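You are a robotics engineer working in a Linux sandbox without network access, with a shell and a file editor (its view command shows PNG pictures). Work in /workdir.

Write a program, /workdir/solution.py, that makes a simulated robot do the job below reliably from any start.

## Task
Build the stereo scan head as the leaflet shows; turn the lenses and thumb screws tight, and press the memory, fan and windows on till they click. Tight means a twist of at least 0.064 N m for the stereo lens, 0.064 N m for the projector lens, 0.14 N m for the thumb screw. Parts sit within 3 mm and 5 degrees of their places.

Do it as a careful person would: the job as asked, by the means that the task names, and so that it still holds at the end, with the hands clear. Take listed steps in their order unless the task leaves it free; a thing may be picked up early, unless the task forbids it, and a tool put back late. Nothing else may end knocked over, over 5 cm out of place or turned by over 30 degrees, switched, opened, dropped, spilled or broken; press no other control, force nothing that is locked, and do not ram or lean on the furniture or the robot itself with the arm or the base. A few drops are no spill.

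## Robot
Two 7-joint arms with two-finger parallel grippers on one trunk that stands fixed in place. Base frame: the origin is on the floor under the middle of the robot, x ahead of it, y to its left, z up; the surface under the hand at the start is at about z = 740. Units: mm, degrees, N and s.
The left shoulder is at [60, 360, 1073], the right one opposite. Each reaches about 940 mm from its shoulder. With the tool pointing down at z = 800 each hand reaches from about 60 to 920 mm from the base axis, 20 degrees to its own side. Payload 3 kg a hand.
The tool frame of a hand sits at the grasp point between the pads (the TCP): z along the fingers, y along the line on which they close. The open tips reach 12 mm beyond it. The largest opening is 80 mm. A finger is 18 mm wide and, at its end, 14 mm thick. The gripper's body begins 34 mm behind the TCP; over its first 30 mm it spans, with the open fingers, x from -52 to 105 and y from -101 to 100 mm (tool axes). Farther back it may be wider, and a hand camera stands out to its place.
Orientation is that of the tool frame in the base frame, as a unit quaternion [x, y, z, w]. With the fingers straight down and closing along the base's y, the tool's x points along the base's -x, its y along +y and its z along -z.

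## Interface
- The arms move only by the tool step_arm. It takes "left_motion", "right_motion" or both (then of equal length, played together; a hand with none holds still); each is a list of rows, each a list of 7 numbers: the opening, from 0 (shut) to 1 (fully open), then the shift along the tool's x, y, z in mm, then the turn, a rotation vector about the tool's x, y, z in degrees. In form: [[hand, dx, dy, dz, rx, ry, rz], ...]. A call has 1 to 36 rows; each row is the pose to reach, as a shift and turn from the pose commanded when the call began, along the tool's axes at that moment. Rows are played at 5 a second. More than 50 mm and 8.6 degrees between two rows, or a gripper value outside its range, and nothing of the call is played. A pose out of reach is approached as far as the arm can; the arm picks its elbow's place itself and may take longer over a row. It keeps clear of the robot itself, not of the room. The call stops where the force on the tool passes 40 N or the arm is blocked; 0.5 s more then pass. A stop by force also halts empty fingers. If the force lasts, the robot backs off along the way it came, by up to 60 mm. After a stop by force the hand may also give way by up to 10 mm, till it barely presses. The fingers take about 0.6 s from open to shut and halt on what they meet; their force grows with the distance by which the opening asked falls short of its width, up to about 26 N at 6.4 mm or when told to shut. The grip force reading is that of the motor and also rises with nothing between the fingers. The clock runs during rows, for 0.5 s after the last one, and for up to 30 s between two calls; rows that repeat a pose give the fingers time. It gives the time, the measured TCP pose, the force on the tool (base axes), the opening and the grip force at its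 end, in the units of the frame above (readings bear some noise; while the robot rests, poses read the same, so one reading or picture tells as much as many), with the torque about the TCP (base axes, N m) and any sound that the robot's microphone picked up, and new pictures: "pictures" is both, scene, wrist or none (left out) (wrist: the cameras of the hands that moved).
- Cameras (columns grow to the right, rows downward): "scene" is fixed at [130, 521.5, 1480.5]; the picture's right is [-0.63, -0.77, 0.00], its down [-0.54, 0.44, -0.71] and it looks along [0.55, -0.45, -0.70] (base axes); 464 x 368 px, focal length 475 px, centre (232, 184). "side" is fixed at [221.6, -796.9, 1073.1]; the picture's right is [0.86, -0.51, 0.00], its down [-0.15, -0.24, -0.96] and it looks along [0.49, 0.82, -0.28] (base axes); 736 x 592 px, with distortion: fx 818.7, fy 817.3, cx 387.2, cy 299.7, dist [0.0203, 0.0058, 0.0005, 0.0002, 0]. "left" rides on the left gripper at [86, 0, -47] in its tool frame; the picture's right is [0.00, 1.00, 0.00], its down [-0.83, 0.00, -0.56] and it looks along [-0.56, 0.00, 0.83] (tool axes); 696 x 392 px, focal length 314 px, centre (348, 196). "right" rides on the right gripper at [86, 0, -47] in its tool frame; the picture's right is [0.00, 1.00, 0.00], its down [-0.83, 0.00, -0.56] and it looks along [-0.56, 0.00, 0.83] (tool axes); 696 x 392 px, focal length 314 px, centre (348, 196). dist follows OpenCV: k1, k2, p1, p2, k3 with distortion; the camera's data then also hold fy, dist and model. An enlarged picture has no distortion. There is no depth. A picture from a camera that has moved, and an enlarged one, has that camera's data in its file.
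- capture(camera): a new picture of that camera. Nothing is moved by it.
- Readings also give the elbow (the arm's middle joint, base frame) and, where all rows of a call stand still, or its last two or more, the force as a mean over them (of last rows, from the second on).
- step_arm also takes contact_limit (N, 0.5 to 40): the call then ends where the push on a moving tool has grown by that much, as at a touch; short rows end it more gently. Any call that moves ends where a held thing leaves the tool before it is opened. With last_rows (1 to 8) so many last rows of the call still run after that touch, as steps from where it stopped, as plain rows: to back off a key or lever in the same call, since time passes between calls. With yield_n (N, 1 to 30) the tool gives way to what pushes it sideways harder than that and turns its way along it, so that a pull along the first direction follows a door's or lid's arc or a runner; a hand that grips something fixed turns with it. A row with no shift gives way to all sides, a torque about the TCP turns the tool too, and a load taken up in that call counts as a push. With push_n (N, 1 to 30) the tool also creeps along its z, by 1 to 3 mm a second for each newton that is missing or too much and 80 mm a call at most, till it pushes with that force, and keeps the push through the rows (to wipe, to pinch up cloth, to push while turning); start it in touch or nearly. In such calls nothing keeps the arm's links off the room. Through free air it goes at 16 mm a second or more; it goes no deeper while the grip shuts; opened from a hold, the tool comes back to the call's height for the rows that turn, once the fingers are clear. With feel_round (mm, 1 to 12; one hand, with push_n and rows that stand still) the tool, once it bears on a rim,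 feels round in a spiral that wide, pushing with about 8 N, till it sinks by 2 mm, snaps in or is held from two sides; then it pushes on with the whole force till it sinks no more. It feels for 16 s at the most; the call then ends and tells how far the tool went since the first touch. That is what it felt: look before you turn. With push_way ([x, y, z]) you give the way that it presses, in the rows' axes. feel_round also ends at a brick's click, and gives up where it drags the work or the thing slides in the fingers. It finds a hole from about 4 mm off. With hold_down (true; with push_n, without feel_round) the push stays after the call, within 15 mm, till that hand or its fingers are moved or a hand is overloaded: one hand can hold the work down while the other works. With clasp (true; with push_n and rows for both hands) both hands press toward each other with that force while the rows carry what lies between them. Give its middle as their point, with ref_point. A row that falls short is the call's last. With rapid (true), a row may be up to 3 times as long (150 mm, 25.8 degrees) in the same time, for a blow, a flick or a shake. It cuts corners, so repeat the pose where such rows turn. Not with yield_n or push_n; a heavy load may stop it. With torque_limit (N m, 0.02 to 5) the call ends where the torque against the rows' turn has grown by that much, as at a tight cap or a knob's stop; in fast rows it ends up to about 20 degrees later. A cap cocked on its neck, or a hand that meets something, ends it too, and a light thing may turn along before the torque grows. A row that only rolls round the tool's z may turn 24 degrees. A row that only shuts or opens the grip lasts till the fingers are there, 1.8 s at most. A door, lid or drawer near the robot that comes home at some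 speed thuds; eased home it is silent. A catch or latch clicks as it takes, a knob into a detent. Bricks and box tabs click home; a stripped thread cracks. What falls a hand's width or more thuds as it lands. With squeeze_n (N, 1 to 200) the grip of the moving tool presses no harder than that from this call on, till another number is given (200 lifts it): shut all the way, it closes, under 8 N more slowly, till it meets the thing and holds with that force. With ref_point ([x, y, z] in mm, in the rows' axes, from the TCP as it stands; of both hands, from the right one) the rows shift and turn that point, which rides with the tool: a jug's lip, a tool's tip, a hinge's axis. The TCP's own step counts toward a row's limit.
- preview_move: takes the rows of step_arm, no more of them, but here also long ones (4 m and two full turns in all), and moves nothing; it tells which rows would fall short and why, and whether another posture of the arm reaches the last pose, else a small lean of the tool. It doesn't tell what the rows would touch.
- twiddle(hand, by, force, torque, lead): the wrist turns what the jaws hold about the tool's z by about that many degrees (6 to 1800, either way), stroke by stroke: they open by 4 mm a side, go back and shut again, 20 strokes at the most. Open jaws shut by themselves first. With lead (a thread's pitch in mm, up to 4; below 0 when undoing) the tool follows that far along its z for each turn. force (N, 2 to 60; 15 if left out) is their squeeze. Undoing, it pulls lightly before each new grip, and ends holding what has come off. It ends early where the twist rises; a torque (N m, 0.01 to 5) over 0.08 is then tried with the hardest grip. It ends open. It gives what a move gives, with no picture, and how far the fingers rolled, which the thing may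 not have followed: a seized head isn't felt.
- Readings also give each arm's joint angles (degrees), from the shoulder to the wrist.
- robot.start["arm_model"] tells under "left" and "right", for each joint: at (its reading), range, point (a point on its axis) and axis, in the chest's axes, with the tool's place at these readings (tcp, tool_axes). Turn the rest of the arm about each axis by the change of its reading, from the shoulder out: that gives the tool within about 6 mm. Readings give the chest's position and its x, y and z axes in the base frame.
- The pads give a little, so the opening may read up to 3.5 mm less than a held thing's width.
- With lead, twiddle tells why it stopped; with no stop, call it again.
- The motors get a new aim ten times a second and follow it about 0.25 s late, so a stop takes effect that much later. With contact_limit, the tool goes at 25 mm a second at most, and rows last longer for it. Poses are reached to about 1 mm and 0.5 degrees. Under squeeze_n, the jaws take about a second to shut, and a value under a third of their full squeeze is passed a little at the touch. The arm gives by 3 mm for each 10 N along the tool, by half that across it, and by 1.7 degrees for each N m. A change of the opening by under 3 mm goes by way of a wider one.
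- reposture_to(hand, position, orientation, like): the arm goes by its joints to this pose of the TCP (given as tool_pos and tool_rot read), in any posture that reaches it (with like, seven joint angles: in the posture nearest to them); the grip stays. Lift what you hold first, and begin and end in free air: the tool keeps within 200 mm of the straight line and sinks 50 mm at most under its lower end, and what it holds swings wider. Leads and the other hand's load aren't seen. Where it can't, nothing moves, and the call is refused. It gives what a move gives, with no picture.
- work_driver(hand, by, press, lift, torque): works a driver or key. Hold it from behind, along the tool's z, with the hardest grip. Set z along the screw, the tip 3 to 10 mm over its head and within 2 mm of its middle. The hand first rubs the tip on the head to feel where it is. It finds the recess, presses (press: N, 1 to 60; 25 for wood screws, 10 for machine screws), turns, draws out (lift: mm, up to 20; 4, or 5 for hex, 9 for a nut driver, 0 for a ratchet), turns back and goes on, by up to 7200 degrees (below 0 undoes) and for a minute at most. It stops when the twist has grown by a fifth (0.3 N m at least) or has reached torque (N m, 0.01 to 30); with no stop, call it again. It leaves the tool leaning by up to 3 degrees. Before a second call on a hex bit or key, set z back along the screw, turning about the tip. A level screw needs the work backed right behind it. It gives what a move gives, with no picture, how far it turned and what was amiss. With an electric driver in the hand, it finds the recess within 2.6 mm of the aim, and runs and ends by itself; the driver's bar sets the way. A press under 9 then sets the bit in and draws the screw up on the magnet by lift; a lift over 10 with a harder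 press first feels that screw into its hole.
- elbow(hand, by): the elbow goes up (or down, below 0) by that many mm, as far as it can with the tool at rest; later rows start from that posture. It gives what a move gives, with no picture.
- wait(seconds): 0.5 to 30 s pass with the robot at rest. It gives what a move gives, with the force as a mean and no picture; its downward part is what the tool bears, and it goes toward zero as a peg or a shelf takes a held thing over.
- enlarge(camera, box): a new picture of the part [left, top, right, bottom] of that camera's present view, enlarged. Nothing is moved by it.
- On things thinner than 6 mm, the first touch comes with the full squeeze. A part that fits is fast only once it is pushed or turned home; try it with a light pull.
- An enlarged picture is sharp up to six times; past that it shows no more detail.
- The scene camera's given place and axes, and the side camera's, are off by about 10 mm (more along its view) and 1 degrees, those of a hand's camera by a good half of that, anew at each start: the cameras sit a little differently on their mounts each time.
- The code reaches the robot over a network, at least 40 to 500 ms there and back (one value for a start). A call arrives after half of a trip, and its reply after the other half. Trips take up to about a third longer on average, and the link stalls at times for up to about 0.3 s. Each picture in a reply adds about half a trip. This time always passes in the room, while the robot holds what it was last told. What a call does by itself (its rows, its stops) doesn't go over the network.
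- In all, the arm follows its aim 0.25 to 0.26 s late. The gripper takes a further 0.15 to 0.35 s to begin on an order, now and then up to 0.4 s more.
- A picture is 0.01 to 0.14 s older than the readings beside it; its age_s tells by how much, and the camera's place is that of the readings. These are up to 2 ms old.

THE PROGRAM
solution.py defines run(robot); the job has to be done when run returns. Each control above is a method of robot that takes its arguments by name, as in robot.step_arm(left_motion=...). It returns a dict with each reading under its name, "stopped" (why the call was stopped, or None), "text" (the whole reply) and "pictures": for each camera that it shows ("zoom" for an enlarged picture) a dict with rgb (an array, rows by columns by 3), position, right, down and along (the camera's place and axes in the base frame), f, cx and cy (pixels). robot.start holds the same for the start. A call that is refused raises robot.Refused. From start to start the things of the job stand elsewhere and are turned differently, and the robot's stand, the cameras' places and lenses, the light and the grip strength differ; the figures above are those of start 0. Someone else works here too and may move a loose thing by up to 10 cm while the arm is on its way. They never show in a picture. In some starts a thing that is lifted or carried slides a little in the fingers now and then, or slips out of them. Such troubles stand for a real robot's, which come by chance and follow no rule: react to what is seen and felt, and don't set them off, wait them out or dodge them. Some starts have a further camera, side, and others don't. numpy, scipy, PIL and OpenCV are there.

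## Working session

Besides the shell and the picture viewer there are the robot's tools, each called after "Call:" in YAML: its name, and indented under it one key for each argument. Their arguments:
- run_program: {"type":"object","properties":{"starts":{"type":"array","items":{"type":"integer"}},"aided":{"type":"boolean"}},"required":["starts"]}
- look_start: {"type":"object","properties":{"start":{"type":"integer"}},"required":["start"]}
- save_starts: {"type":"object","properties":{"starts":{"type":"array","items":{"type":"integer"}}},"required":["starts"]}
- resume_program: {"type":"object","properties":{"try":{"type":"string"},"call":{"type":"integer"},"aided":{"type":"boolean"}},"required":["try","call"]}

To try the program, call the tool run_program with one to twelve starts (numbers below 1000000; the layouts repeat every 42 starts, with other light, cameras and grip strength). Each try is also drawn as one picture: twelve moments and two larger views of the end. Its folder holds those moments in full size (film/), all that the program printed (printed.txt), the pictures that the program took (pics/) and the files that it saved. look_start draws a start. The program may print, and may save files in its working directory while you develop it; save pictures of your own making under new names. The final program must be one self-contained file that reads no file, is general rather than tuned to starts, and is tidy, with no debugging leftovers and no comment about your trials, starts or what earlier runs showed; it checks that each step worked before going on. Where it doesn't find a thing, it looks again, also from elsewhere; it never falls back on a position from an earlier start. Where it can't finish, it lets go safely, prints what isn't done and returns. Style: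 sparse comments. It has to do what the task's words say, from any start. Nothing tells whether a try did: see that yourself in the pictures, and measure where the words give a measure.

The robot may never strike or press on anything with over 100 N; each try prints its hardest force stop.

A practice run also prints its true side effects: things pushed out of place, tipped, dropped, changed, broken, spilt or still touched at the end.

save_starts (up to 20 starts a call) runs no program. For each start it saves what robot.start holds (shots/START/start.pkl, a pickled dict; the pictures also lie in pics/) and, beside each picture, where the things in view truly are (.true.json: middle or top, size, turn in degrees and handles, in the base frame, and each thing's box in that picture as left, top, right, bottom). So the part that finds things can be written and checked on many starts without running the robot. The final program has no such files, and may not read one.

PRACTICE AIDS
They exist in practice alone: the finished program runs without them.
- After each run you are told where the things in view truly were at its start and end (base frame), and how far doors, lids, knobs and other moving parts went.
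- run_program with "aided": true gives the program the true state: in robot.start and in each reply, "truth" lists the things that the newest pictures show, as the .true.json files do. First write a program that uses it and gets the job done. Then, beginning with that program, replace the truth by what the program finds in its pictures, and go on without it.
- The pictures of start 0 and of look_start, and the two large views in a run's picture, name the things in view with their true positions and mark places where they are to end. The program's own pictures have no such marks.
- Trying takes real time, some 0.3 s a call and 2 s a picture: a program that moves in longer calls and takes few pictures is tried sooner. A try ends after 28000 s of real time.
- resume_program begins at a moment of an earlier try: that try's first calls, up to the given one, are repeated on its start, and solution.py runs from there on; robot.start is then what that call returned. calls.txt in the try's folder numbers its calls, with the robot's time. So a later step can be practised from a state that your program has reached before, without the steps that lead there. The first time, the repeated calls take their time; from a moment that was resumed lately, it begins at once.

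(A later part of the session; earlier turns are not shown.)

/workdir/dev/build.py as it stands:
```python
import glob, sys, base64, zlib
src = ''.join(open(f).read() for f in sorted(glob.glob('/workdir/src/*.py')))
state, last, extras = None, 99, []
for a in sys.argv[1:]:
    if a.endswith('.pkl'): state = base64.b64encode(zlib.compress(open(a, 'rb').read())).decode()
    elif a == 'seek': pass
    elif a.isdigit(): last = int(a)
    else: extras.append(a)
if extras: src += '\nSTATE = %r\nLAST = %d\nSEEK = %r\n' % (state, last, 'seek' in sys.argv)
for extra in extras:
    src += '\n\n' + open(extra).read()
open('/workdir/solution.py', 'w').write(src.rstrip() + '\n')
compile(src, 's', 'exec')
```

```bash
cd /workdir && cat src/c_x_fallen.py
```

```text
# ---------------------------------------------------------------- finding a thing however it lies

def spread(low, high, gap):
    n = max(1, round((high - low) / gap))
    return low + (np.arange(n) + 0.5) * (high - low) / n


def surface(solids, gap):
    """Evenly spread points on the solids' outside, and their normals."""
    points, normals = [], []
    for s in solids:
        _, x, y, a, b, z0, z1 = s
        for z, up in ((z0, -1), (z1, 1)):
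            face = patch(spread(x - a, x + a, gap), spread(y - b, y + b, gap), [z])
            points.append(face[signed_distance([s], face) < 0.01])
            normals.append(np.tile([0, 0, up], (len(points[-1]), 1)))
        for p, way in (part for z in spread(z0, z1, gap) for part in outline(s, z, gap)):
            points.append(p)
            normals.append(np.cross(way, [0, 0, 1]))
    points, normals = np.concatenate(points), np.concatenate(normals)
    outside = signed_distance(solids, points + 0.3 * normals) >= 0
    return points[outside], normals[outside]


class Likeness:
    """A part as seen from any side: its edges, with further `marks`, and its colours. Later coats hide earlier ones."""

    def __init__(self, kind, marks, *coats):
        self.model = Model(dict.fromkeys(kind.model.shapes + kind.solids + marks), gap=kind.model.gap)
        self.solids = kind.solids
        self.colours = list(dict.fromkeys(c[0] for c in coats if c[0]))
        points, normals = surface(kind.solids, (kind.radius + kind.height / 2) / 16)
        colour = np.zeros(len(points), int)
        for name, shape in coats[1:]:
            colour[signed_distance([shape], points) < 0.05] = self.colours.index(name) if name else -1
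        keep = np.random.default_rng(0).permutation(np.flatnonzero(colour >= 0))
        self.points, self.normals, self.colour = points[keep], normals[keep], colour[keep]
        self.main = self.colours[0].split()[0]
        self.middle = points[colour == 0].mean(0) if kind in (BOARD, TEXTURE) else points.mean(0)

    def agreement(self, T, views, shifts=np.zeros((1, 3)), count=2000, bonus=0.0):
        """For each of the shifts, the share of the surface in view that has its colour, with a bonus for its area."""
        good, seen = np.zeros(len(shifts)), 1e-6
        for view in views:
            eye = apply(inv(T), view.camera[:3, 3])
            facing = (unit(eye - self.points) * self.normals).sum(1)
            front = np.flatnonzero(facing > 0.15)
            pick = front[:count]
            points, outside = apply(T, self.points[pick]), self.points[pick] + 0.3 * self.normals[pick]
            free = view.shows(points) & unhidden(outside, eye, [(np.eye(4), self.solids)])
            uv, weight = view.project(points + shifts[:, None]), facing[pick] * free * max(1, len(front) / count)
            for i in set(self.colour[pick]):
                these = self.colour[pick] == i
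                good += sample(colour_map(view, self.colours[i]), uv[:, these]) @ weight[these]
            seen += weight.sum()
        return good / seen + bonus * np.log(good / len(self.points) + 0.02)

    def score(self, T, views):
        return (support(self.model, T, views)[0] + 2 * self.agreement(T, views)[0]) / 3


CHIPS = [box(3.1, 9.6, 10, 20.5, 0, y) for y in (-7, 7)]
CONTACTS = box(3.1, 29, 1, 5)
LIKENESS = {kind: Likeness(kind, *rest) for kind, *rest in (
    (BOARD, [], ['green'], ('grey', box(33.6, 33.6, 2, 11, -13)), (None, rect(30, 30, 11, -13)),
     ('grey', box(8.1, 37.1, 2, 9.3, 22))),
    (SINK, [], ['orange smooth'], ('ribbed', box(27, 28, 5, 20))),
    (FAN, [], ['black'], (None, rod(15, 0, 12)), ('black', ring(5, 0)), ('pale', ring(4.6, 12))),
    (MEMORY, CHIPS + [CONTACTS], ['blue'], ('black', CHIPS[0]), ('black', CHIPS[1]), ('yellow', CONTACTS)),
    (SCREW, [], ['grey'], ('ribbed', rod(10.6, 15.5, 24)), ('ribbed', rod(2, 0, 12))),
    (PROJECTOR, [], ['yellow'], ('grey', rod(11, 24.5, 30)), (None, ring(8, 30))),
    (CAMERA, [], ['red'], ('grey', rod(15, 26.6, 31.8)), (None, ring(12.9, 31.8))),
    (SLIDE, [], ['purple'], ('grey', ring(5.5, 14.8))),
    (LENS, [], ['black'], ('pale', rod(12.5, 0, 3.4)), ('black', ring(10, 0))),
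    (BEAM_LENS, [ring(11, 0), ring(15.5, 16.8)], ['grey'], ('ribbed', rod(15.5, 0.5, 16.8)),
     ('grey smooth', rod(15.5, 17, 33.5))),
    (CARTRIDGE, [], ['orange']),
    (COVER, [], ['blue']),
    (TEXTURE, [], ['green'], ('black', rod(7, 40.5, 57))),
    *((kind, [ring(kind.model.shapes[1][3] - 1, 0)], [colour], (None, rod(kind.model.shapes[1][3], 0, 13)))
      for kind, colour in ((RED, 'red'), (GREEN, 'green'), (WHITE, 'grey'))))}


def steepness(view, blur=0.0):
    tone = cv2.GaussianBlur(view.tone, (0, 0), blur) if blur else view.tone
    return np.sqrt(sum(np.square(d).sum(-1) for d in np.gradient(tone, axis=(0, 1))))


def colour_map(view, words):
    """How well each pixel suits the colour and finish, from 0 to 1."""
    if (words,) not in view.masks:
        hue, saturation, value = view.hsv
        vivid = np.clip((saturation - 0.22) / 0.16, 0, 1) * (value > 0.15)
        light = np.clip((value - 0.45) / 0.25, 0, 1)
        steep = cv2.GaussianBlur(steepness(view, 0.6), (0, 0), 3)
        ribbed = steep ** 2 / (steep ** 2 + 9 * np.percentile(steep, 30) ** 2)
        maps = {name: vivid * ((hue - low) % 360 < high - low) for name, (low, high) in HUES.items()}
        maps['green'] = np.clip((saturation - 0.1) / 0.1, 0, 1) * (value > 0.25) * (np.abs(hue - 130) < 35)
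        maps.update(grey=1 - vivid, pale=(1 - vivid) * light, black=(1 - vivid) * (1 - light),
                    ribbed=ribbed, smooth=1 - ribbed)
        view.masks[words,] = np.float32(np.mean([maps[w] for w in words.split()], axis=0))
    return view.masks[words,]


RIMS = {'rod': np.array([(math.cos(t), math.sin(t)) for t in np.arange(12) * math.pi / 6]),
        'box': np.array([(1, 1), (1, -1), (-1, 1), (-1, -1)])}


def shadow(view, things, grow):
    """The pixels that the things cover."""
    mask = np.zeros(view.size[::-1], np.uint8)
    for thing in things:
        for kind, x, y, a, b, z0, z1 in thing.kind.solids:
            rim = RIMS[kind] * [a + grow, b + grow] + [x, y]
            points = apply(thing.T, [(*p, z) for p in rim for z in (z0, z1 + grow)])
            if (apply(inv(view.camera), points)[:, 2] > 10).all():
                cv2.fillConvexPoly(mask, cv2.convexHull(np.round(view.project(points)).astype(np.int32)), 1)
    return mask


def outlines(view, things):
    """The pixels on and beside the things' edges."""
    mask = np.zeros(view.size[::-1], np.uint8)
    for edges in (Edges(t.kind.model, t.T, view) for t in things):
        for (u, v), scale in zip(edges.uv, edges.scale):
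            cv2.circle(mask, (round(u), round(v)), round(2.5 * scale), 1, -1)
    return mask


ALIKE = {'red': 'red orange', 'orange': 'red orange yellow', 'yellow': 'orange yellow'}


def strangeness(kind, view, things, leaflet):
    """How much each pixel looks like the thing and not like those that are known."""
    colour = LIKENESS[kind].main
    covers, chassis, racks = ([t for t in things if t.kind is large] for large in (COVER, CHASSIS, RACK))
    parts = [t for t in things if t not in covers + chassis + racks]
    spots = view.on_plane(np.stack(np.meshgrid(*map(np.arange, view.size)), -1), TABLE)
    across, _, ahead = np.moveaxis(apply(inv(leaflet), spots), -1, 0)
    on_table = (spots[..., 0] > 466) & (spots[..., 0] < 1100) & ((ahead > 8) | (np.abs(across) > 240))
    if kind is MEMORY:
        blue = colour_map(view, 'blue') * (1 - shadow(view, covers, 2))
        known = shadow(view, parts + chassis, 0)
        return np.maximum(blue, 2 * colour_map(view, 'yellow')) * (1 - 0.5 * known) * on_table
    if colour == 'black':
        return colour_map(view, colour) * (1 - shadow(view, parts + covers, 2)) * on_table
    if colour != 'grey':
        alike = [t for t in parts + covers if LIKENESS[t.kind].main in ALIKE.get(colour, colour)]
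        return colour_map(view, colour) * (1 - shadow(view, alike, 2)) * (0.5 + 0.5 * on_table)
    steep = steepness(view)
    edges = np.uint8(steep > 3 + 3 * np.median(steep)) * (1 - outlines(view, racks))
    edges = cv2.morphologyEx(edges, cv2.MORPH_CLOSE, disc(9)) * colour_map(view, 'grey') * on_table
    edges *= (1 - 0.6 * shadow(view, parts + covers + chassis, 4)) * (1 - shadow(view, parts + covers, 2))
    high = [t for t in parts if t.middle[2] > TABLE + 80]
    on_blue = shadow(view, covers, -2) > shadow(view, high, 2)
    return np.where(on_blue, colour_map(view, 'pale'), edges)


def places(kind, views, things, leaflet, near, radius, step):
    """Scores and points, the best first, at which several views show something like the thing."""
    axis = np.arange(-radius, radius + 1, step)
    size = np.sort(np.ptp(kind.skin, axis=0)) / 2
    points = patch(near[0] + axis, near[1] + axis, TABLE + np.arange(2, 110, step))
    points = points[(points[:, 0] > 455) & (np.abs(points[:, 2] - near[2]) <= radius)]
    room = Obstacles(things).clearance(points[:, None])
    points = points[(room > size[0] - step - 3) & (room < size[2] + step)]
    total, count = np.zeros(len(points)), np.zeros(len(points))
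    for v in views:
        blur = 0.6 * min(size[2], 22) * v.f / np.linalg.norm(v.camera[:3, 3] - near)
        blurred = cv2.GaussianBlur(np.float32(strangeness(kind, v, things, leaflet)), (0, 0), blur)
        seen = v.shows(points)
        total, count = total + seen * np.sqrt(np.minimum(sample(blurred, v.project(points)), 1)), count + seen
    scores, found = (total / (count + 0.5)) ** 2 / (1 + (np.linalg.norm((points - near)[:, :2], axis=1) / 250) ** 2), []
    while len(found) < 4 and scores.max(initial=0) > 0.04:
        found.append((scores.max(), points[scores.argmax()]))
        scores[np.linalg.norm(points - found[-1][1], axis=1) < min(2 * size[2] + 8, 60)] = 0
    return found


def attitudes(kind, step):
    """Orientations, some `step` degrees apart, that differ in looks."""
    period = 0 if kind.round else kind.period
    for tilt in np.linspace(0, 180, 2 * round(90 / step) + 1):
        for yaw in np.linspace(0, 360, max(1, round(360 / step * math.sin(math.radians(tilt)))), endpoint=False):
            for spin in np.linspace(0, period, max(1, round(period / step)), endpoint=False):
                yield pose(yaw=yaw) @ turn([tilt, 0, 0]) @ pose(yaw=spin)


def unrolled(T, view, radius, heights):
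    """The side of a round thing as a flat picture, and how squarely each of its pixels is seen."""
    angle, z = np.meshgrid(np.radians(np.arange(0, 360, 2)), heights)
    normals = np.stack([np.cos(angle), np.sin(angle), 0 * z], -1)
    points = apply(T, radius * normals + z[..., None] * [0, 0, 1])
    facing = (unit(view.camera[:3, 3] - points) * (normals @ T[:3, :3].T)).sum(-1)
    return sample(view.rgb[..., 0], view.project(points)), np.maximum(facing - 0.25, 0) * view.shows(points)


def lettering(T, views):
    """How well the word on the cartridge reads in this pose."""
    ink, seen = 0, 0.1
    for red, weight in (unrolled(T, v, CARTRIDGE.radius, np.arange(22, 7.9, -0.25)) for v in views):
        ink, seen = ink + weight * np.clip(0.9 - red / (np.median(red, axis=0) + 1), 0, 1), seen + weight
    word = cv2.putText(np.zeros((49, 90), np.uint8), 'DRY', (22, 28), cv2.FONT_HERSHEY_SIMPLEX, 0.72, 1, 2)
    return cv2.matchTemplate(*(np.float32(np.tile(a, 2)) for a in (ink / seen, word)), cv2.TM_CCORR).max()


def knurling(T, views):
    """How ribbed the lower half of the projector lens is in this pose."""
    ribs = [0.0]
    for red, weight in (unrolled(T, v, BEAM_LENS.radius, np.arange(3, 14, 0.5)) for v in views):
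        band = np.log(red + 8).mean(0)
        ribs += list(np.abs(2 * band - np.roll(band, 2) - np.roll(band, -2))[weight.min(0) > 0.15])
    return np.median(ribs)


def right_way_up(kind, T, views):
    """The pose, turned over if the marks on the thing's side say so."""
    marks = {CARTRIDGE: lettering, BEAM_LENS: knurling}.get(kind)
    return max(T, T @ pose(z=kind.height) @ turn([180, 0, 0]), key=lambda A: marks(A, views)) if marks else T


def best_of(scored, count):
    return [M for _, M in sorted(scored, key=lambda s: -s[0])[:count]]


class Sighting:
    """Weighs poses of a thing near `point` against a few views. Poses named M are those of its middle."""

    def __init__(self, kind, views, point, obstacles):
        self.kind, self.look, self.point, self.obstacles = kind, LIKENESS[kind], point, obstacles
        self.foot = pose(*-self.look.middle)
        ball = point + patch(*[np.linspace(-1, 1, 7) * (kind.radius + 5)] * 2, np.linspace(-4, kind.radius, 4))
        self.views = [copy.copy(v) for v in views]
        for v in self.views:
            v.blockers = [(T, [s]) for T, solids in v.blockers for s in solids
                          if unhidden(ball, v.camera[:3, 3], [(T, [s])]).mean() < 0.97]

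    def sunk(self, T, shifts):
        """A penalty for lying in the table, or with more than a shaft in another thing."""
        skin = self.kind.skin[::3]
        points, body = apply(T, skin) + shifts[:, None], signed_distance(self.kind.solids[:1], skin) < 0.1
        depth = np.maximum(TABLE - 2 - points[..., 2].min(1), -8 - self.obstacles.clearance(points[:, body]))
        return np.clip(0.04 * depth, 0, 0.2)

    def rough(self, M, step, n, edges=True):
        T, shifts = M @ self.foot, patch(*[step * np.arange(-n, n + 1)] * 3)
        scores = self.look.agreement(T, self.views, shifts, 60, 0.2)
        if edges:
            scores += contrast(self.look.model, T, self.views, shifts, step, 50) - self.sunk(T, shifts)
        return scores.max(), pose(*shifts[scores.argmax()]) @ M

    def exact(self, T):
        free = np.array([5, 5, 5, 0.2, 0.2, 1e-4 if self.kind.round else 0.2])
        T = fit(self.look.model, T, self.views, free, T @ pose(z=self.kind.height / 2))
        shown = sum(len(Edges(self.look.model, T, v).uv) for v in self.views)
        return self.look.score(T, self.views) + 0.1 * math.log(shown + 1) - self.sunk(T, np.zeros((1, 3)))[0], T

    def turns(self, angle):
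        angles = [-angle, 0, angle]
        return [turn(r) for r in patch(angles, angles, [0] if self.kind.round else angles)]

    def sure(self, T):
        """The pose, if the views bear it out."""
        (edges, shown), colours = support(self.look.model, T, self.views), self.look.agreement(T, self.views)[0]
        note('   sighting', self.kind.name, edges, colours, T[:3, 3], tilt_of(T), shown)
        return T if edges > 0.5 and colours > 0.6 and edges + colours > 1.3 and shown > 0.35 else None

    def around(self, T, reach, swing):
        """The likeliest poses up to `reach` mm and `swing` degrees from T."""
        found = [T @ inv(self.foot)]
        while reach > 2:
            found = best_of((self.rough(M @ R, reach / 3, 3) for M in found for R in self.turns(swing / 1.5)), 4)
            reach, swing = reach / 2, swing / 2
        return [T] + [M @ self.foot for M in found]

    def follow(self, T, reach, swing):
        return self.sure(best_of(map(self.exact, self.around(T, reach, swing)), 1)[0])

    def recognise(self, guess):
        """The thing's pose, whether it lies near the guess or any other way."""
        kind, foot, rough = self.kind, self.foot, self.rough
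        found = [pose(*self.point) @ R for R in attitudes(kind, 15 if kind.round else 22.5)]
        if kind.round:
            found += best_of((rough(pose(*self.point) @ R, 5, 5) for R in attitudes(kind, 30)), 12)
        for step in () if kind.round else (kind.radius / 3, kind.radius / 7):
            found = best_of((rough(M, step, 2, False) for M in found), max(200, len(found) // 3))
        found = best_of((rough(M, 3, 3 if kind.round else 2) for M in found[:300]), 40 if kind.round else 10)
        found = [best_of((rough(M @ R, 1.5, 1) for R in self.turns(6)), 1)[0] for M in found]
        found = best_of((self.exact(M @ foot) for M in found), 2)
        faces = [0, 0, 0], [180, 0, 0], [90, 0, 0], [-90, 0, 0], [0, 90, 0], [0, -90, 0]
        twins = [turn(r) @ pose(yaw=yaw) for yaw in range(0, kind.period, 90) for r in faces]
        twins, half = [turn(faces[1])] if kind.round else twins, pose(z=kind.height / 2)
        turned = best_of((rough(T @ half @ R @ inv(foot @ half), 1.5, 3) for T in found for R in twins), 6)
        found += [M @ foot for M in turned] + self.around(guess, 8, 12)
        T = best_of(map(self.exact, found), 1)[0]
        return self.sure(right_way_up(kind, T, self.views))
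```

```bash
cd /workdir && python3 dev/final.py /tmp/tidy.py && python3 dev/build.py dev/x_run.py dev/e_near.py; (nohup python3 dev/t_rec.py > /tmp/t_rec.log 2>&1 &)
```

```text
2309 lines
```

Call:
run_program:
  starts: [126,127,128,129,130,131,132,133,134,135]

```text
start 126: the program ran to its end; ended at 642 s after 259 calls; force stops 0; side effects: none; picture: runs/041_start126/film.png
truly, at the start (base frame, mm): scanner chassis middle [696.0, 22.0, 782.0], turned -97.0 degrees; processor board middle [798.0, 235.0, 746.0], turned -90.0 degrees; copper heat sink middle [526.0, 221.0, 750.0], turned -88.0 degrees; camera module middle [567.0, -158.0, 756.0], turned -91.0 degrees; camera module middle [574.0, -298.0, 756.0], turned -72.0 degrees; pattern projector middle [528.0, -381.0, 755.0], turned -105.0 degrees; stripe slide middle [627.0, -261.0, 748.0], turned -71.0 degrees; texture camera middle [815.0, -314.0, 768.0], turned -99.0 degrees; drying cartridge middle [636.0, -391.0, 755.0], turned -91.0 degrees; scanner cover middle [858.0, -14.0, 776.0], turned -99.0 degrees; cooling fan middle [674.0, 274.0, 746.0], turned -79.0 degrees; memory module middle [874.0, 284.0, 770.0], turned -98.0 degrees; stereo lens middle [685.0, -259.0, 757.0], turned -107.0 degrees; stereo lens middle [666.0, -332.0, 757.0], turned -110.0 degrees; projector lens middle [781.0, -251.0, 757.0], turned -111.0 degrees; thumb screw middle [884.0, 359.0, 758.0], turned -98.0 degrees
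truly, at the end (base frame, mm): scanner chassis middle [696.0, 22.0, 782.0], turned -97.0 degrees; processor board middle [570.0, 104.0, 746.0], turned -90.0 degrees; copper heat sink middle [526.0, 221.0, 750.0], turned -88.0 degrees; camera module middle [567.0, -158.0, 756.0], turned -91.0 degrees; camera module middle [574.0, -298.0, 756.0], turned -72.0 degrees; pattern projector middle [528.0, -381.0, 755.0], turned -105.0 degrees; stripe slide middle [627.0, -261.0, 748.0], turned -71.0 degrees; texture camera middle [815.0, -314.0, 768.0], turned -99.0 degrees; drying cartridge middle [636.0, -391.0, 755.0], turned -91.0 degrees; scanner cover middle [697.0, 22.0, 792.0], turned -97.0 degrees; cooling fan middle [522.0, 1.0, 746.0], turned -80.0 degrees; memory module middle [874.0, 284.0, 770.0], turned -98.0 degrees; stereo lens middle [685.0, -259.0, 757.0], turned -107.0 degrees; stereo lens middle [666.0, -332.0, 757.0], turned -110.0 degrees; projector lens middle [781.0, -251.0, 757.0], turned -111.0 degrees; thumb screw middle [765.0, -121.0, 751.0], turned 68.0 degrees
order 4
Looking again, because dropped on purpose.
Looking again, because dropped on purpose.
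failed left screw there is no way to grip the thumb screw
failed right screw there is no way to grip the thumb screw
Looking again, because dropped on purpose.
Looking again, because dropped on purpose.

start 127: the program ran to its end; ended at 1119 s after 459 calls; force stops 0; side effects: none; picture: runs/041_start127/film.png
truly, at the start (base frame, mm): scanner chassis middle [694.0, 23.0, 782.0], turned -87.0 degrees; processor board middle [650.0, 307.0, 746.0], turned -90.0 degrees; copper heat sink middle [571.0, 206.0, 750.0], turned -76.0 degrees; camera module middle [580.0, -262.0, 756.0], turned -110.0 degrees; camera module middle [545.0, -342.0, 756.0], turned -82.0 degrees; pattern projector middle [649.0, -435.0, 755.0], turned -109.0 degrees; stripe slide middle [731.0, -370.0, 748.0], turned -107.0 degrees; texture camera middle [663.0, -286.0, 768.0], turned -64.0 degrees; drying cartridge middle [776.0, -395.0, 755.0], turned -58.0 degrees; scanner cover middle [826.0, 38.0, 776.0], turned -87.0 degrees; cooling fan middle [566.0, 277.0, 746.0], turned -120.0 degrees; memory module middle [831.0, 278.0, 770.0], turned -100.0 degrees; stereo lens middle [732.0, -241.0, 757.0], turned -96.0 degrees; stereo lens middle [784.0, -334.0, 757.0], turned -61.0 degrees; projector lens middle [605.0, -182.0, 757.0], turned -51.0 degrees; thumb screw middle [844.0, 353.0, 758.0], turned -100.0 degrees
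truly, at the end (base frame, mm): scanner chassis middle [694.0, 23.0, 782.0], turned -87.0 degrees; processor board middle [691.0, 85.0, 771.0], turned -87.0 degrees; copper heat sink middle [691.0, 98.0, 779.0], turned -88.0 degrees; camera module middle [688.0, 148.0, 772.0], turned -87.0 degrees; camera module middle [545.0, -342.0, 756.0], turned -82.0 degrees; pattern projector middle [649.0, -435.0, 755.0], turned -109.0 degrees; stripe slide middle [731.0, -370.0, 748.0], turned -107.0 degrees; texture camera middle [663.0, -286.0, 768.0], turned -64.0 degrees; drying cartridge middle [776.0, -395.0, 755.0], turned -58.0 degrees; scanner cover middle [826.0, 38.0, 776.0], turned -87.0 degrees; cooling fan middle [691.0, 98.0, 791.0], turned 2.0 degrees; memory module middle [692.0, 63.0, 778.0], turned -87.0 degrees; stereo lens middle [688.0, 148.0, 803.0], turned 168.0 degrees; stereo lens middle [784.0, -334.0, 757.0], turned -61.0 degrees; projector lens middle [605.0, -182.0, 757.0], turned -51.0 degrees; thumb screw middle [844.0, 353.0, 758.0], turned -100.0 degrees
order 1
Looking again, because dropped on purpose.
Looking again, because the memory module is not gripped.
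Looking again, because dropped on purpose.
Looking again, because the fan is not where it was.
Looking again, because dropped on purpose.
Looking again, because dropped on purpose.
Looking again, because the stereo lens has left the fingers.

start 128: the program ran to its end; ended at 487 s after 233 calls; force stops 0; side effects: none; picture: runs/041_start128/film.png
truly, at the start (base frame, mm): scanner chassis middle [694.0, -20.0, 782.0], turned -100.0 degrees; processor board middle [669.0, 277.0, 746.0], turned -74.0 degrees; copper heat sink middle [545.0, 195.0, 750.0], turned -72.0 degrees; camera module middle [518.0, -253.0, 756.0], turned -96.0 degrees; camera module middle [529.0, -342.0, 756.0], turned -69.0 degrees; pattern projector middle [615.0, -393.0, 755.0], turned -71.0 degrees; stripe slide middle [577.0, -301.0, 748.0], turned -106.0 degrees; texture camera middle [793.0, -340.0, 768.0], turned -116.0 degrees; drying cartridge middle [845.0, -297.0, 755.0], turned -99.0 degrees; scanner cover middle [858.0, 14.0, 776.0], turned -91.0 degrees; cooling fan middle [535.0, 280.0, 746.0], turned -102.0 degrees; memory module middle [842.0, 254.0, 770.0], turned -106.0 degrees; stereo lens middle [552.0, -192.0, 757.0], turned -99.0 degrees; stereo lens middle [659.0, -288.0, 757.0], turned -96.0 degrees; projector lens middle [782.0, -261.0, 757.0], turned -82.0 degrees; thumb screw middle [863.0, 327.0, 758.0], turned -106.0 degrees
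truly, at the end (base frame, mm): scanner chassis middle [694.0, -20.0, 782.0], turned -100.0 degrees; processor board middle [669.0, 277.0, 746.0], turned -74.0 degrees; copper heat sink middle [545.0, 195.0, 750.0], turned -72.0 degrees; camera module middle [672.0, -143.0, 772.0], turned -100.0 degrees; camera module middle [529.0, -342.0, 756.0], turned -69.0 degrees; pattern projector middle [691.0, -38.0, 771.0], turned -100.0 degrees; stripe slide middle [577.0, -301.0, 748.0], turned -106.0 degrees; texture camera middle [683.0, -77.0, 784.0], turned -100.0 degrees; drying cartridge middle [679.0, -108.0, 771.0], turned -124.0 degrees; scanner cover middle [858.0, 14.0, 776.0], turned -91.0 degrees; cooling fan middle [535.0, 280.0, 746.0], turned -102.0 degrees; memory module middle [842.0, 254.0, 770.0], turned -106.0 degrees; stereo lens middle [518.0, -1.0, 757.0], turned -95.0 degrees; stereo lens middle [672.0, -143.0, 803.0], turned -90.0 degrees; projector lens middle [782.0, -261.0, 757.0], turned -82.0 degrees; thumb screw middle [863.0, 327.0, 758.0], turned -106.0 degrees
order 3
Looking again, because dropped on purpose.
Looking again, because dropped on purpose.
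Looking again, because the texture camera has left the fingers.

start 129: the program ran to its end; ended at 685 s after 272 calls; force stops 0; side effects: none; picture: runs/041_start129/film.png
truly, at the start (base frame, mm): scanner chassis middle [715.0, 18.0, 782.0], turned -92.0 degrees; processor board middle [661.0, 288.0, 746.0], turned -80.0 degrees; copper heat sink middle [530.0, 162.0, 750.0], turned -111.0 degrees; camera module middle [600.0, -109.0, 756.0], turned -105.0 degrees; camera module middle [561.0, -262.0, 756.0], turned -92.0 degrees; pattern projector middle [690.0, -445.0, 755.0], turned -81.0 degrees; stripe slide middle [674.0, -356.0, 748.0], turned -109.0 degrees; texture camera middle [823.0, -328.0, 768.0], turned -99.0 degrees; drying cartridge middle [778.0, -319.0, 755.0], turned -103.0 degrees; scanner cover middle [857.0, 7.0, 776.0], turned -94.0 degrees; cooling fan middle [529.0, 270.0, 746.0], turned -70.0 degrees; memory module middle [821.0, 314.0, 770.0], turned -92.0 degrees; stereo lens middle [635.0, -167.0, 757.0], turned -69.0 degrees; stereo lens middle [709.0, -236.0, 757.0], turned -86.0 degrees; projector lens middle [824.0, -252.0, 757.0], turned -88.0 degrees; thumb screw middle [823.0, 390.0, 758.0], turned -92.0 degrees
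truly, at the end (base frame, mm): scanner chassis middle [715.0, 19.0, 782.0], turned -92.0 degrees; processor board middle [718.0, 81.0, 771.0], turned -92.0 degrees; copper heat sink middle [718.0, 94.0, 779.0], turned -92.0 degrees; camera module middle [600.0, -109.0, 756.0], turned -105.0 degrees; camera module middle [561.0, -262.0, 756.0], turned -92.0 degrees; pattern projector middle [690.0, -445.0, 755.0], turned -81.0 degrees; stripe slide middle [674.0, -356.0, 748.0], turned -109.0 degrees; texture camera middle [823.0, -328.0, 768.0], turned -99.0 degrees; drying cartridge middle [778.0, -319.0, 755.0], turned -103.0 degrees; scanner cover middle [857.0, 7.0, 776.0], turned -94.0 degrees; cooling fan middle [718.0, 94.0, 791.0], turned -92.0 degrees; memory module middle [717.0, 59.0, 778.0], turned -91.0 degrees; stereo lens middle [635.0, -167.0, 757.0], turned -69.0 degrees; stereo lens middle [709.0, -236.0, 757.0], turned -86.0 degrees; projector lens middle [824.0, -252.0, 757.0], turned -88.0 degrees; thumb screw middle [822.0, 390.0, 758.0], turned -94.0 degrees
order 0
Looking again, because dropped on purpose.
Looking again, because dropped on purpose.
Looking again, because dropped on purpose.
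Looking again, because dropped on purpose.

start 130: the program ran to its end; ended at 593 s after 258 calls; force stops 0; side effects: none; picture: runs/041_start130/film.png
truly, at the start (base frame, mm): scanner chassis middle [649.0, 16.0, 782.0], turned -89.0 degrees; processor board middle [729.0, 226.0, 746.0], turned -93.0 degrees; copper heat sink middle [551.0, 164.0, 750.0], turned -115.0 degrees; camera module middle [535.0, -213.0, 756.0], turned -121.0 degrees; camera module middle [675.0, -300.0, 756.0], turned -100.0 degrees; pattern projector middle [592.0, -410.0, 755.0], turned -60.0 degrees; stripe slide middle [655.0, -391.0, 748.0], turned -71.0 degrees; texture camera middle [608.0, -215.0, 768.0], turned -57.0 degrees; drying cartridge middle [777.0, -312.0, 755.0], turned -118.0 degrees; scanner cover middle [844.0, 8.0, 776.0], turned -83.0 degrees; cooling fan middle [523.0, 247.0, 746.0], turned -100.0 degrees; memory module middle [818.0, 268.0, 770.0], turned -127.0 degrees; stereo lens middle [564.0, -154.0, 757.0], turned -63.0 degrees; stereo lens middle [728.0, -243.0, 757.0], turned -68.0 degrees; projector lens middle [729.0, -137.0, 757.0], turned -73.0 degrees; thumb screw middle [864.0, 329.0, 758.0], turned -127.0 degrees
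truly, at the end (base frame, mm): scanner chassis middle [649.0, 16.0, 782.0], turned -89.0 degrees; processor board middle [648.0, 78.0, 771.0], turned -89.0 degrees; copper heat sink middle [648.0, 91.0, 779.0], turned -88.0 degrees; camera module middle [535.0, -213.0, 756.0], turned -121.0 degrees; camera module middle [675.0, -300.0, 756.0], turned -100.0 degrees; pattern projector middle [592.0, -410.0, 755.0], turned -60.0 degrees; stripe slide middle [655.0, -391.0, 748.0], turned -71.0 degrees; texture camera middle [608.0, -215.0, 768.0], turned -57.0 degrees; drying cartridge middle [777.0, -312.0, 755.0], turned -118.0 degrees; scanner cover middle [844.0, 8.0, 776.0], turned -83.0 degrees; cooling fan middle [648.0, 91.0, 791.0], turned 2.0 degrees; memory module middle [649.0, 56.0, 778.0], turned -89.0 degrees; stereo lens middle [564.0, -154.0, 757.0], turned -63.0 degrees; stereo lens middle [728.0, -243.0, 757.0], turned -68.0 degrees; projector lens middle [729.0, -137.0, 757.0], turned -73.0 degrees; thumb screw middle [864.0, 329.0, 758.0], turned -127.0 degrees
order 0
Looking again, because dropped on purpose.
Looking again, because dropped on purpose.
Looking again, because dropped on purpose.
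Looking again, because dropped on purpose.
Looking again, because the fan is not where it was.

start 131: the program ran to its end; ended at 767 s after 335 calls; force stops 0; side effects: none; picture: runs/041_start131/film.png
truly, at the start (base frame, mm): scanner chassis middle [694.0, -2.0, 782.0], turned -82.0 degrees; processor board middle [681.0, 249.0, 746.0], turned -98.0 degrees; copper heat sink middle [596.0, 112.0, 750.0], turned -88.0 degrees; camera module middle [534.0, -216.0, 756.0], turned -101.0 degrees; camera module middle [520.0, -265.0, 756.0], turned -95.0 degrees; pattern projector middle [540.0, -406.0, 755.0], turned -123.0 degrees; stripe slide middle [635.0, -388.0, 748.0], turned -106.0 degrees; texture camera middle [801.0, -320.0, 768.0], turned -82.0 degrees; drying cartridge middle [849.0, -330.0, 755.0], turned -112.0 degrees; scanner cover middle [829.0, -106.0, 776.0], turned -89.0 degrees; cooling fan middle [547.0, 187.0, 746.0], turned -94.0 degrees; memory module middle [871.0, 253.0, 770.0], turned -58.0 degrees; stereo lens middle [572.0, -167.0, 757.0], turned -93.0 degrees; stereo lens middle [693.0, -238.0, 757.0], turned -89.0 degrees; projector lens middle [745.0, -233.0, 757.0], turned -90.0 degrees; thumb screw middle [831.0, 318.0, 758.0], turned -58.0 degrees
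truly, at the end (base frame, mm): scanner chassis middle [694.0, -2.0, 782.0], turned -82.0 degrees; processor board middle [686.0, 60.0, 771.0], turned -82.0 degrees; copper heat sink middle [684.0, 72.0, 779.0], turned 99.0 degrees; camera module middle [534.0, -216.0, 756.0], turned -101.0 degrees; camera module middle [520.0, -265.0, 756.0], turned -95.0 degrees; pattern projector middle [540.0, -406.0, 755.0], turned -123.0 degrees; stripe slide middle [635.0, -388.0, 748.0], turned -106.0 degrees; texture camera middle [801.0, -320.0, 768.0], turned -82.0 degrees; drying cartridge middle [849.0, -330.0, 755.0], turned -112.0 degrees; scanner cover middle [829.0, -106.0, 776.0], turned -89.0 degrees; cooling fan middle [684.0, 72.0, 791.0], turned 99.0 degrees; memory module middle [689.0, 38.0, 778.0], turned -82.0 degrees; stereo lens middle [572.0, -167.0, 757.0], turned -93.0 degrees; stereo lens middle [693.0, -238.0, 757.0], turned -89.0 degrees; projector lens middle [745.0, -233.0, 757.0], turned -90.0 degrees; thumb screw middle [831.0, 318.0, 758.0], turned -58.0 degrees
order 0
Looking again, because dropped on purpose.
Looking again, because dropped on purpose.
Looking again, because dropped on purpose.
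Looking again, because dropped on purpose.
Looking again, because the fan has left the fingers.

start 132: the program ran to its end; ended at 768 s after 326 calls; force stops 0; side effects: none; picture: runs/041_start132/film.png
truly, at the start (base frame, mm): scanner chassis middle [662.0, -6.0, 782.0], turned -92.0 degrees; processor board middle [792.0, 172.0, 746.0], turned -110.0 degrees; copper heat sink middle [582.0, 212.0, 750.0], turned -111.0 degrees; camera module middle [522.0, -227.0, 756.0], turned -96.0 degrees; camera module middle [569.0, -280.0, 756.0], turned -68.0 degrees; pattern projector middle [556.0, -388.0, 755.0], turned -66.0 degrees; stripe slide middle [694.0, -411.0, 748.0], turned -87.0 degrees; texture camera middle [600.0, -329.0, 768.0], turned -112.0 degrees; drying cartridge middle [690.0, -305.0, 755.0], turned -98.0 degrees; scanner cover middle [836.0, -84.0, 776.0], turned -105.0 degrees; cooling fan middle [562.0, 276.0, 746.0], turned -82.0 degrees; memory module middle [838.0, 293.0, 770.0], turned -76.0 degrees; stereo lens middle [656.0, -244.0, 757.0], turned -74.0 degrees; stereo lens middle [679.0, -346.0, 757.0], turned -88.0 degrees; projector lens middle [707.0, -246.0, 757.0], turned -96.0 degrees; thumb screw middle [820.0, 367.0, 758.0], turned -76.0 degrees
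truly, at the end (base frame, mm): scanner chassis middle [660.0, -6.0, 782.0], turned -92.0 degrees; processor board middle [792.0, 172.0, 746.0], turned -110.0 degrees; copper heat sink middle [582.0, 212.0, 750.0], turned -111.0 degrees; camera module middle [522.0, -227.0, 756.0], turned -96.0 degrees; camera module middle [569.0, -280.0, 756.0], turned -68.0 degrees; pattern projector middle [556.0, -388.0, 755.0], turned -66.0 degrees; stripe slide middle [694.0, -411.0, 748.0], turned -87.0 degrees; texture camera middle [600.0, -329.0, 768.0], turned -112.0 degrees; drying cartridge middle [690.0, -305.0, 755.0], turned -98.0 degrees; scanner cover middle [660.0, -7.0, 792.0], turned -92.0 degrees; cooling fan middle [562.0, 276.0, 746.0], turned -82.0 degrees; memory module middle [838.0, 293.0, 770.0], turned -76.0 degrees; stereo lens middle [656.0, -244.0, 757.0], turned -74.0 degrees; stereo lens middle [679.0, -346.0, 757.0], turned -88.0 degrees; projector lens middle [707.0, -246.0, 757.0], turned -96.0 degrees; thumb screw middle [666.0, 164.0, 834.0], turned -57.0 degrees
order 4
Looking again, because dropped on purpose.
Looking again, because dropped on purpose.
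Looking again, because the thumb screw is not where it was.
Looking again, because dropped on purpose.
Looking again, because dropped on purpose.
Looking again, because dropped on purpose.

start 133: the program ran to its end; ended at 759 s after 321 calls; force stops 0; side effects: none; picture: runs/041_start133/film.png
truly, at the start (base frame, mm): scanner chassis middle [668.0, -10.0, 782.0], turned -80.0 degrees; processor board middle [724.0, 240.0, 746.0], turned -92.0 degrees; copper heat sink middle [520.0, 247.0, 750.0], turned -96.0 degrees; camera module middle [557.0, -244.0, 756.0], turned -64.0 degrees; camera module middle [570.0, -310.0, 756.0], turned -56.0 degrees; pattern projector middle [619.0, -425.0, 755.0], turned -55.0 degrees; stripe slide middle [769.0, -293.0, 748.0], turned -56.0 degrees; texture camera middle [725.0, -315.0, 768.0], turned -97.0 degrees; drying cartridge middle [709.0, -430.0, 755.0], turned -102.0 degrees; scanner cover middle [812.0, -57.0, 776.0], turned -84.0 degrees; cooling fan middle [597.0, 234.0, 746.0], turned -102.0 degrees; memory module middle [861.0, 171.0, 770.0], turned -86.0 degrees; stereo lens middle [650.0, -243.0, 757.0], turned -103.0 degrees; stereo lens middle [647.0, -298.0, 757.0], turned -63.0 degrees; projector lens middle [729.0, -249.0, 757.0], turned -84.0 degrees; thumb screw middle [856.0, 246.0, 758.0], turned -86.0 degrees
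truly, at the end (base frame, mm): scanner chassis middle [668.0, -10.0, 782.0], turned -80.0 degrees; processor board middle [724.0, 240.0, 746.0], turned -92.0 degrees; copper heat sink middle [520.0, 247.0, 750.0], turned -96.0 degrees; camera module middle [557.0, -244.0, 756.0], turned -64.0 degrees; camera module middle [570.0, -310.0, 756.0], turned -56.0 degrees; pattern projector middle [671.0, -27.0, 771.0], turned -80.0 degrees; stripe slide middle [701.0, -69.0, 764.0], turned -76.0 degrees; texture camera middle [725.0, -315.0, 768.0], turned -97.0 degrees; drying cartridge middle [709.0, -430.0, 755.0], turned -102.0 degrees; scanner cover middle [812.0, -57.0, 776.0], turned -84.0 degrees; cooling fan middle [597.0, 234.0, 746.0], turned -102.0 degrees; memory module middle [861.0, 171.0, 770.0], turned -86.0 degrees; stereo lens middle [650.0, -243.0, 757.0], turned -103.0 degrees; stereo lens middle [647.0, -298.0, 757.0], turned -63.0 degrees; projector lens middle [671.0, -27.0, 799.0], turned -117.0 degrees; thumb screw middle [856.0, 246.0, 758.0], turned -86.0 degrees
order 2
Looking again, because dropped on purpose.
Looking again, because dropped on purpose.
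Looking again, because the fingers met something at the stripe slide.
Looking again, because the fingers met something at the stripe slide.
Looking again, because the fingers met something at the stripe slide.
Looking again, because the fingers met something at the stripe slide.
Looking again, because the fingers met something at the stripe slide.
Looking again, because the fingers met something at the stripe slide.
Looking again, because the fingers met something at the stripe slide.
failed slide the slide does not get into its place
Looking again, because dropped on purpose.

start 134: the program ran to its end; ended at 224 s after 85 calls; force stops 0; side effects: none; picture: runs/041_start134/film.png
truly, at the start (base frame, mm): scanner chassis middle [674.0, 17.0, 782.0], turned -105.0 degrees; processor board middle [689.0, 299.0, 746.0], turned -108.0 degrees; copper heat sink middle [548.0, 235.0, 750.0], turned -116.0 degrees; camera module middle [689.0, -211.0, 756.0], turned -95.0 degrees; camera module middle [584.0, -315.0, 756.0], turned -94.0 degrees; pattern projector middle [603.0, -419.0, 755.0], turned -106.0 degrees; stripe slide middle [670.0, -424.0, 748.0], turned -106.0 degrees; texture camera middle [785.0, -288.0, 768.0], turned -106.0 degrees; drying cartridge middle [800.0, -366.0, 755.0], turned -100.0 degrees; scanner cover middle [860.0, 42.0, 776.0], turned -83.0 degrees; cooling fan middle [525.0, 337.0, 746.0], turned -84.0 degrees; memory module middle [871.0, 282.0, 770.0], turned -69.0 degrees; stereo lens middle [666.0, -265.0, 757.0], turned -109.0 degrees; stereo lens middle [669.0, -345.0, 757.0], turned -100.0 degrees; projector lens middle [750.0, -219.0, 757.0], turned -108.0 degrees; thumb screw middle [844.0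, 353.0, 758.0], turned -69.0 degrees
truly, at the end (base frame, mm): scanner chassis middle [674.0, 17.0, 782.0], turned -105.0 degrees; processor board middle [689.0, 299.0, 746.0], turned -108.0 degrees; copper heat sink middle [548.0, 235.0, 750.0], turned -116.0 degrees; camera module middle [689.0, -211.0, 756.0], turned -95.0 degrees; camera module middle [584.0, -315.0, 756.0], turned -94.0 degrees; pattern projector middle [603.0, -419.0, 755.0], turned -106.0 degrees; stripe slide middle [670.0, -424.0, 748.0], turned -106.0 degrees; texture camera middle [785.0, -288.0, 768.0], turned -106.0 degrees; drying cartridge middle [800.0, -366.0, 755.0], turned -100.0 degrees; scanner cover middle [755.0, -12.0, 782.0], turned -114.0 degrees; cooling fan middle [525.0, 337.0, 746.0], turned -84.0 degrees; memory module middle [871.0, 282.0, 770.0], turned -69.0 degrees; stereo lens middle [666.0, -265.0, 757.0], turned -109.0 degrees; stereo lens middle [669.0, -345.0, 757.0], turned -100.0 degrees; projector lens middle [751.0, -219.0, 757.0], turned -109.0 degrees; thumb screw middle [844.0, 353.0, 758.0], turned -69.0 degrees
order 4
Looking again, because dropped on purpose.
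failed cover the cover is nowhere to be seen

start 135: the program ran to its end; ended at 515 s after 213 calls; force stops 0; side effects: none; picture: runs/041_start135/film.png
truly, at the start (base frame, mm): scanner chassis middle [702.0, 18.0, 782.0], turned -86.0 degrees; processor board middle [667.0, 292.0, 746.0], turned -98.0 degrees; copper heat sink middle [565.0, 162.0, 750.0], turned -98.0 degrees; camera module middle [545.0, -189.0, 756.0], turned -127.0 degrees; camera module middle [574.0, -278.0, 756.0], turned -83.0 degrees; pattern projector middle [608.0, -420.0, 755.0], turned -68.0 degrees; stripe slide middle [532.0, -393.0, 748.0], turned -125.0 degrees; texture camera middle [820.0, -291.0, 768.0], turned -65.0 degrees; drying cartridge middle [708.0, -343.0, 755.0], turned -106.0 degrees; scanner cover middle [814.0, -18.0, 776.0], turned -89.0 degrees; cooling fan middle [518.0, 231.0, 746.0], turned -94.0 degrees; memory module middle [880.0, 268.0, 770.0], turned -111.0 degrees; stereo lens middle [586.0, -109.0, 757.0], turned -104.0 degrees; stereo lens middle [649.0, -238.0, 757.0], turned -89.0 degrees; projector lens middle [720.0, -245.0, 757.0], turned -103.0 degrees; thumb screw middle [907.0, 339.0, 758.0], turned -111.0 degrees
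truly, at the end (base frame, mm): scanner chassis middle [702.0, 18.0, 782.0], turned -86.0 degrees; processor board middle [667.0, 292.0, 746.0], turned -98.0 degrees; copper heat sink middle [565.0, 162.0, 750.0], turned -98.0 degrees; camera module middle [545.0, -189.0, 756.0], turned -127.0 degrees; camera module middle [574.0, -278.0, 756.0], turned -83.0 degrees; pattern projector middle [703.0, 1.0, 771.0], turned -86.0 degrees; stripe slide middle [703.0, 1.0, 787.0], turned -87.0 degrees; texture camera middle [820.0, -291.0, 768.0], turned -65.0 degrees; drying cartridge middle [708.0, -343.0, 755.0], turned -106.0 degrees; scanner cover middle [814.0, -18.0, 776.0], turned -89.0 degrees; cooling fan middle [518.0, 231.0, 746.0], turned -94.0 degrees; memory module middle [880.0, 268.0, 770.0], turned -111.0 degrees; stereo lens middle [586.0, -109.0, 757.0], turned -104.0 degrees; stereo lens middle [649.0, -238.0, 757.0], turned -89.0 degrees; projector lens middle [703.0, 1.0, 799.0], turned 175.0 degrees; thumb screw middle [907.0, 339.0, 758.0], turned -111.0 degrees
order 2
Looking again, because the pattern projector is not where it was.
Looking again, because dropped on purpose.
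Looking again, because dropped on purpose.
Looking again, because dropped on purpose.
```

```bash
cd /workdir; cat /tmp/t_rec.log | awk '{print $1,$2}' | sort | uniq -c; grep BAD /tmp/t_rec.log | cut -c1-200; grep "score 0.00" /tmp/t_rec.log | cut -c1-200; cat dev/brief.sh
```

```text
      1 BAD SCREW
      4 ok BEAM_LENS
      7 ok BOARD
      5 ok CAMERA
      8 ok CARTRIDGE
      3 ok FAN
      5 ok LENS
      5 ok MEMORY
      6 ok PROJECTOR
      4 ok SCREW
      5 ok SINK
      7 ok SLIDE
      7 ok TEXTURE
BAD SCREW      027_14_14 score 1.00 (0.56 0.93) tilt 172/180 err 1.4 9s rank 3 ['0.41', '0.35', '0.32', '0.32'] off 3
#!/bin/bash
# brief.sh TRY: the log without plain calls
awk '/^   #/{c=$1; if ($0 ~ /stopped|heard: [^s]|short|out of reach/) {sub(/ j=[-0-9,]*/,""); gsub(/  */," "); print substr($0,1,'${2:-210}')}; next} /fit #|^ *File|^    |checkpoint|in hand 0.[6-9]| sag |level/{next} {gsub(/  */," "); gsub(/array/,""); print c, substr($0,1,170)}' /workdir/runs/$1/log.txt | sed -n '/leaflet/,$p' | tail -n +2
```

```bash
cd /workdir && for s in 126 133 134; do echo "=== $s"; bash dev/brief.sh 041_start$s 170 | tail -n +22 | head -70; done
```

```text
=== 126
#131  sighting thumb screw 0.50 0.95 [699.93 190.1 746.84] 80.00 0.47
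#131  picture s132 accepted
#131 left screw / fan relay left 4.90 [-0. 0. 16.] (([0., 0., 0.]), -79.07407739011254) 7 32.70 None
#147 left screw / processor board relay left 6.66 [-13. 0. 15.] (([ 0., -0., 0.]), -89.86706742418585) 7 33.60 None
#161 TROUBLE Traceback (most recent call last):
#161 <run_path>.Trouble: there is no way to grip the thumb screw
#161 
#162 TROUBLE Traceback (most recent call last):
#162 <run_path>.Trouble: there is no way to grip the thumb screw
#162 
#162 white window / white window final left 5.22 [-0. -0. 19.2] (([-0., 0., 0.]), -45.00000000114883) 7 41.00 None
#174 DROP 0.99 white window [693.35 4.46 876.1 ] 0.11
#174 LOST dropped on purpose
#181  sighting white window 0.86 1.00 [693.83 4.11 825.78] 0.22 0.94
#181  picture s182 accepted
#181 white window / white window final left 6.43 [-0. -0. 19.2] (([-0., -0., 0.]), -82.37792309145189) 7 41.00 None
#205  left [ 0.59 -0.14] 0 0.94
#205 green window / green window final left 5.21 [-0. -0. 19.2] (([-0., 0., 0.]), -44.99999999994886) 7 27.00 None
 #215 step_arm l 6 t=538 p=[689.8 -35.1 888.5] F=[-0.3 0.1 -0.3] M=0.010 g=0 w=37.5 heard: thud
#215 DROP 0.83 green window [609.33 -26.35 876.7 ] 0.16
#215 LOST dropped on purpose
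#223  place green window 0.41 [627.33 -26.35 754. ]
#229  sighting green window 0.90 1.00 [628.56 -26.8 739.57] 0.38 1.00
#229  picture s230 accepted
#229 green window / green window final left 9.42 [-0. -4.17 21.55] (([ -2.57, -19.83, 0. ]), -7.377923091451893) 7 27.00 None
#256  left [0.04 1.23] 0 0.88
=== 133
#131  place stripe slide 0.42 [701.45 -69.32 760. ]
#137  sighting stripe slide 0.91 0.93 [701.76 -69.63 755.87] 0.72 0.94
#137  picture s138 accepted
#137 slide / stripe slide relay right 9.66 [-0. -0. 19.5] (([ 0., -0., 0.]), 23.18580325039492) 7 14 None
#139 slide / stripe slide relay right 9.30 [ 0. -0. 19.5] (([0., 0., 0.]), 28.53846438301742) 7 14 None
 #143 step_arm r 10 {'contact_limit': 8} t=315 p=[701.6 -69.2 792.3] F=[ 0.6 -0.4 -0.3] M=-0.030 g=0 w=27.7 stopped in row 7 (right hand): the force on the tool changed b
#143 LOST the fingers met something at the stripe slide
#150  place stripe slide 0.42 [701.23 -69.64 760. ]
#156  sighting stripe slide 0.92 0.94 [701.57 -69.54 755.87] 0.44 0.94
#156  picture s157 accepted
#156 slide / stripe slide relay left 9.68 [-0. -0. 19.5] (([ 0., -0., 0.]), 27.318404613049506) 7 14 None
#159 slide / stripe slide relay right 9.28 [ 0. -0. 19.5] (([0., 0., 0.]), 29.467574535002825) 7 14 None
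 #164 step_arm r 10 {'contact_limit': 8} t=377 p=[702.7 -70.4 792.2] F=[ 0.5 -0.2 1.1] M=0.020 g=0 w=27.7 stopped in row 7 (right hand): the force on the tool changed by 
#164 LOST the fingers met something at the stripe slide
#171  place stripe slide 0.42 [701.32 -69.56 760. ]
#177  sighting stripe slide 0.93 0.94 [701.66 -69.62 755.92] 0.39 0.94
#177  picture s178 accepted
#177 slide / stripe slide relay right 9.62 [-0. -0. 19.5] (([ 0., -0., 0.]), 28.734404026332584) 7 14 None
#179 slide / stripe slide relay right 9.29 [ 0. -0. 19.5] (([-0., 0., 0.]), 29.205919681696685) 7 14 None
 #183 step_arm r 10 {'contact_limit': 8} t=424 p=[702. -70.3 792.5] F=[1. 0.2 0.1] M=0.000 g=0 w=28.1 stopped in row 7 (right hand): the force on the tool changed by as m
#183 LOST the fingers met something at the stripe slide
#190  place stripe slide 0.42 [701.44 -69.42 760. ]
#196  sighting stripe slide 0.91 0.93 [701.7 -69.44 755.79] 0.74 0.94
#196  picture s197 accepted
#196 slide / stripe slide relay right 9.60 [-0. -0. 19.5] (([ 0., -0., 0.]), 31.705587286118234) 7 14 None
#198 slide / stripe slide relay right 9.28 [ 0. -0. 19.5] (([-0., 0., 0.]), 29.54368008947026) 7 14 None
 #202 step_arm r 10 {'contact_limit': 8} t=472 p=[701.8 -69.8 792.3] F=[ 0. -0.9 0.3] M=0.010 g=0 w=28.4 stopped in row 7 (right hand): the force on the tool changed by a
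#202 LOST the fingers met something at the stripe slide
#209  place stripe slide 0.42 [701.61 -69.58 760. ]
#215  sighting stripe slide 0.91 0.93 [701.57 -69.66 756.13] 0.22 0.94
#215  picture s216 accepted
#215 slide / stripe slide relay right 9.42 [-0. -0. 19.5] (([ 0., -0., 0.]), 28.64525991444801) 7 14 None
#217 slide / stripe slide relay right 9.30 [ 0. -0. 19.5] (([-0., 0., 0.]), 27.945434627353084) 7 14 None
 #221 step_arm r 10 {'contact_limit': 8} t=520 p=[701.7 -68.8 792.2] F=[-1. -0.6 0.8] M=0.010 g=0 w=28.1 stopped in row 7 (right hand): the force on the tool changed by a
#221 LOST the fingers met something at the stripe slide
#228  place stripe slide 0.43 [701.33 -69.38 760. ]
#234  sighting stripe slide 0.92 0.93 [701.65 -69.57 756.03] 0.85 0.94
#234  picture s235 accepted
#234 slide / stripe slide relay right 9.64 [-0. -0. 19.5] (([ 0., -0., 0.]), 26.383986693042086) 7 14 None
#236 slide / stripe slide relay right 9.29 [ 0. -0. 19.5] (([-0., 0., 0.]), 28.944926481508862) 7 14 None
 #240 step_arm r 10 {'contact_limit': 8} t=567 p=[702.6 -69.9 792.1] F=[ 0. -1. 0.2] M=0.000 g=0 w=28.3 stopped in row 7 (right hand): the force on the tool changed by as
#240 LOST the fingers met something at the stripe slide
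#247  place stripe slide 0.42 [701.56 -69.39 760. ]
#253  sighting stripe slide 0.91 0.92 [701.74 -69.7 756.08] 0.69 0.95
#253  picture s254 accepted
#253 TROUBLE Traceback (most recent call last):
#253 <run_path>.Trouble: the slide does not get into its place
#253 
#256 projector lens / projector lens final right 0.60 [ 0. -0. 33.] (([-0., -0., 0.]), 60.00000000155071) 7 31 None
#265 DROP 0.89 projector lens [692.17 -56.62 846.6 ] 0.11
#265 LOST dropped on purpose
#272  place projector lens 0.24 [710.17 -32.62 778. ]
#278  sighting projector lens 0.50 0.80 [672.02 -29.24 784.78] 28.28 0.92
#278  picture s279 accepted
#284  sighting projector lens 0.76 0.79 [677.99 -33.31 783.97] 15.44 1.00
#284  picture s285 accepted
#284 projector lens / projector lens relay left 0.61 [ 3.1 -0. 28.24] (([-0., 0., 0.]), -34.992840158474856) 7 31.00 None
#287  still there 0.76 0.55
#304 projector lens / projector lens final left 0.12 [ 0. -0. 33.] (([-0., 0., 0.]), -90.33209232117869) 7 31 None
#320 UNTIGHTENED [ 0.64 -0.31 0. ]
=== 134
```

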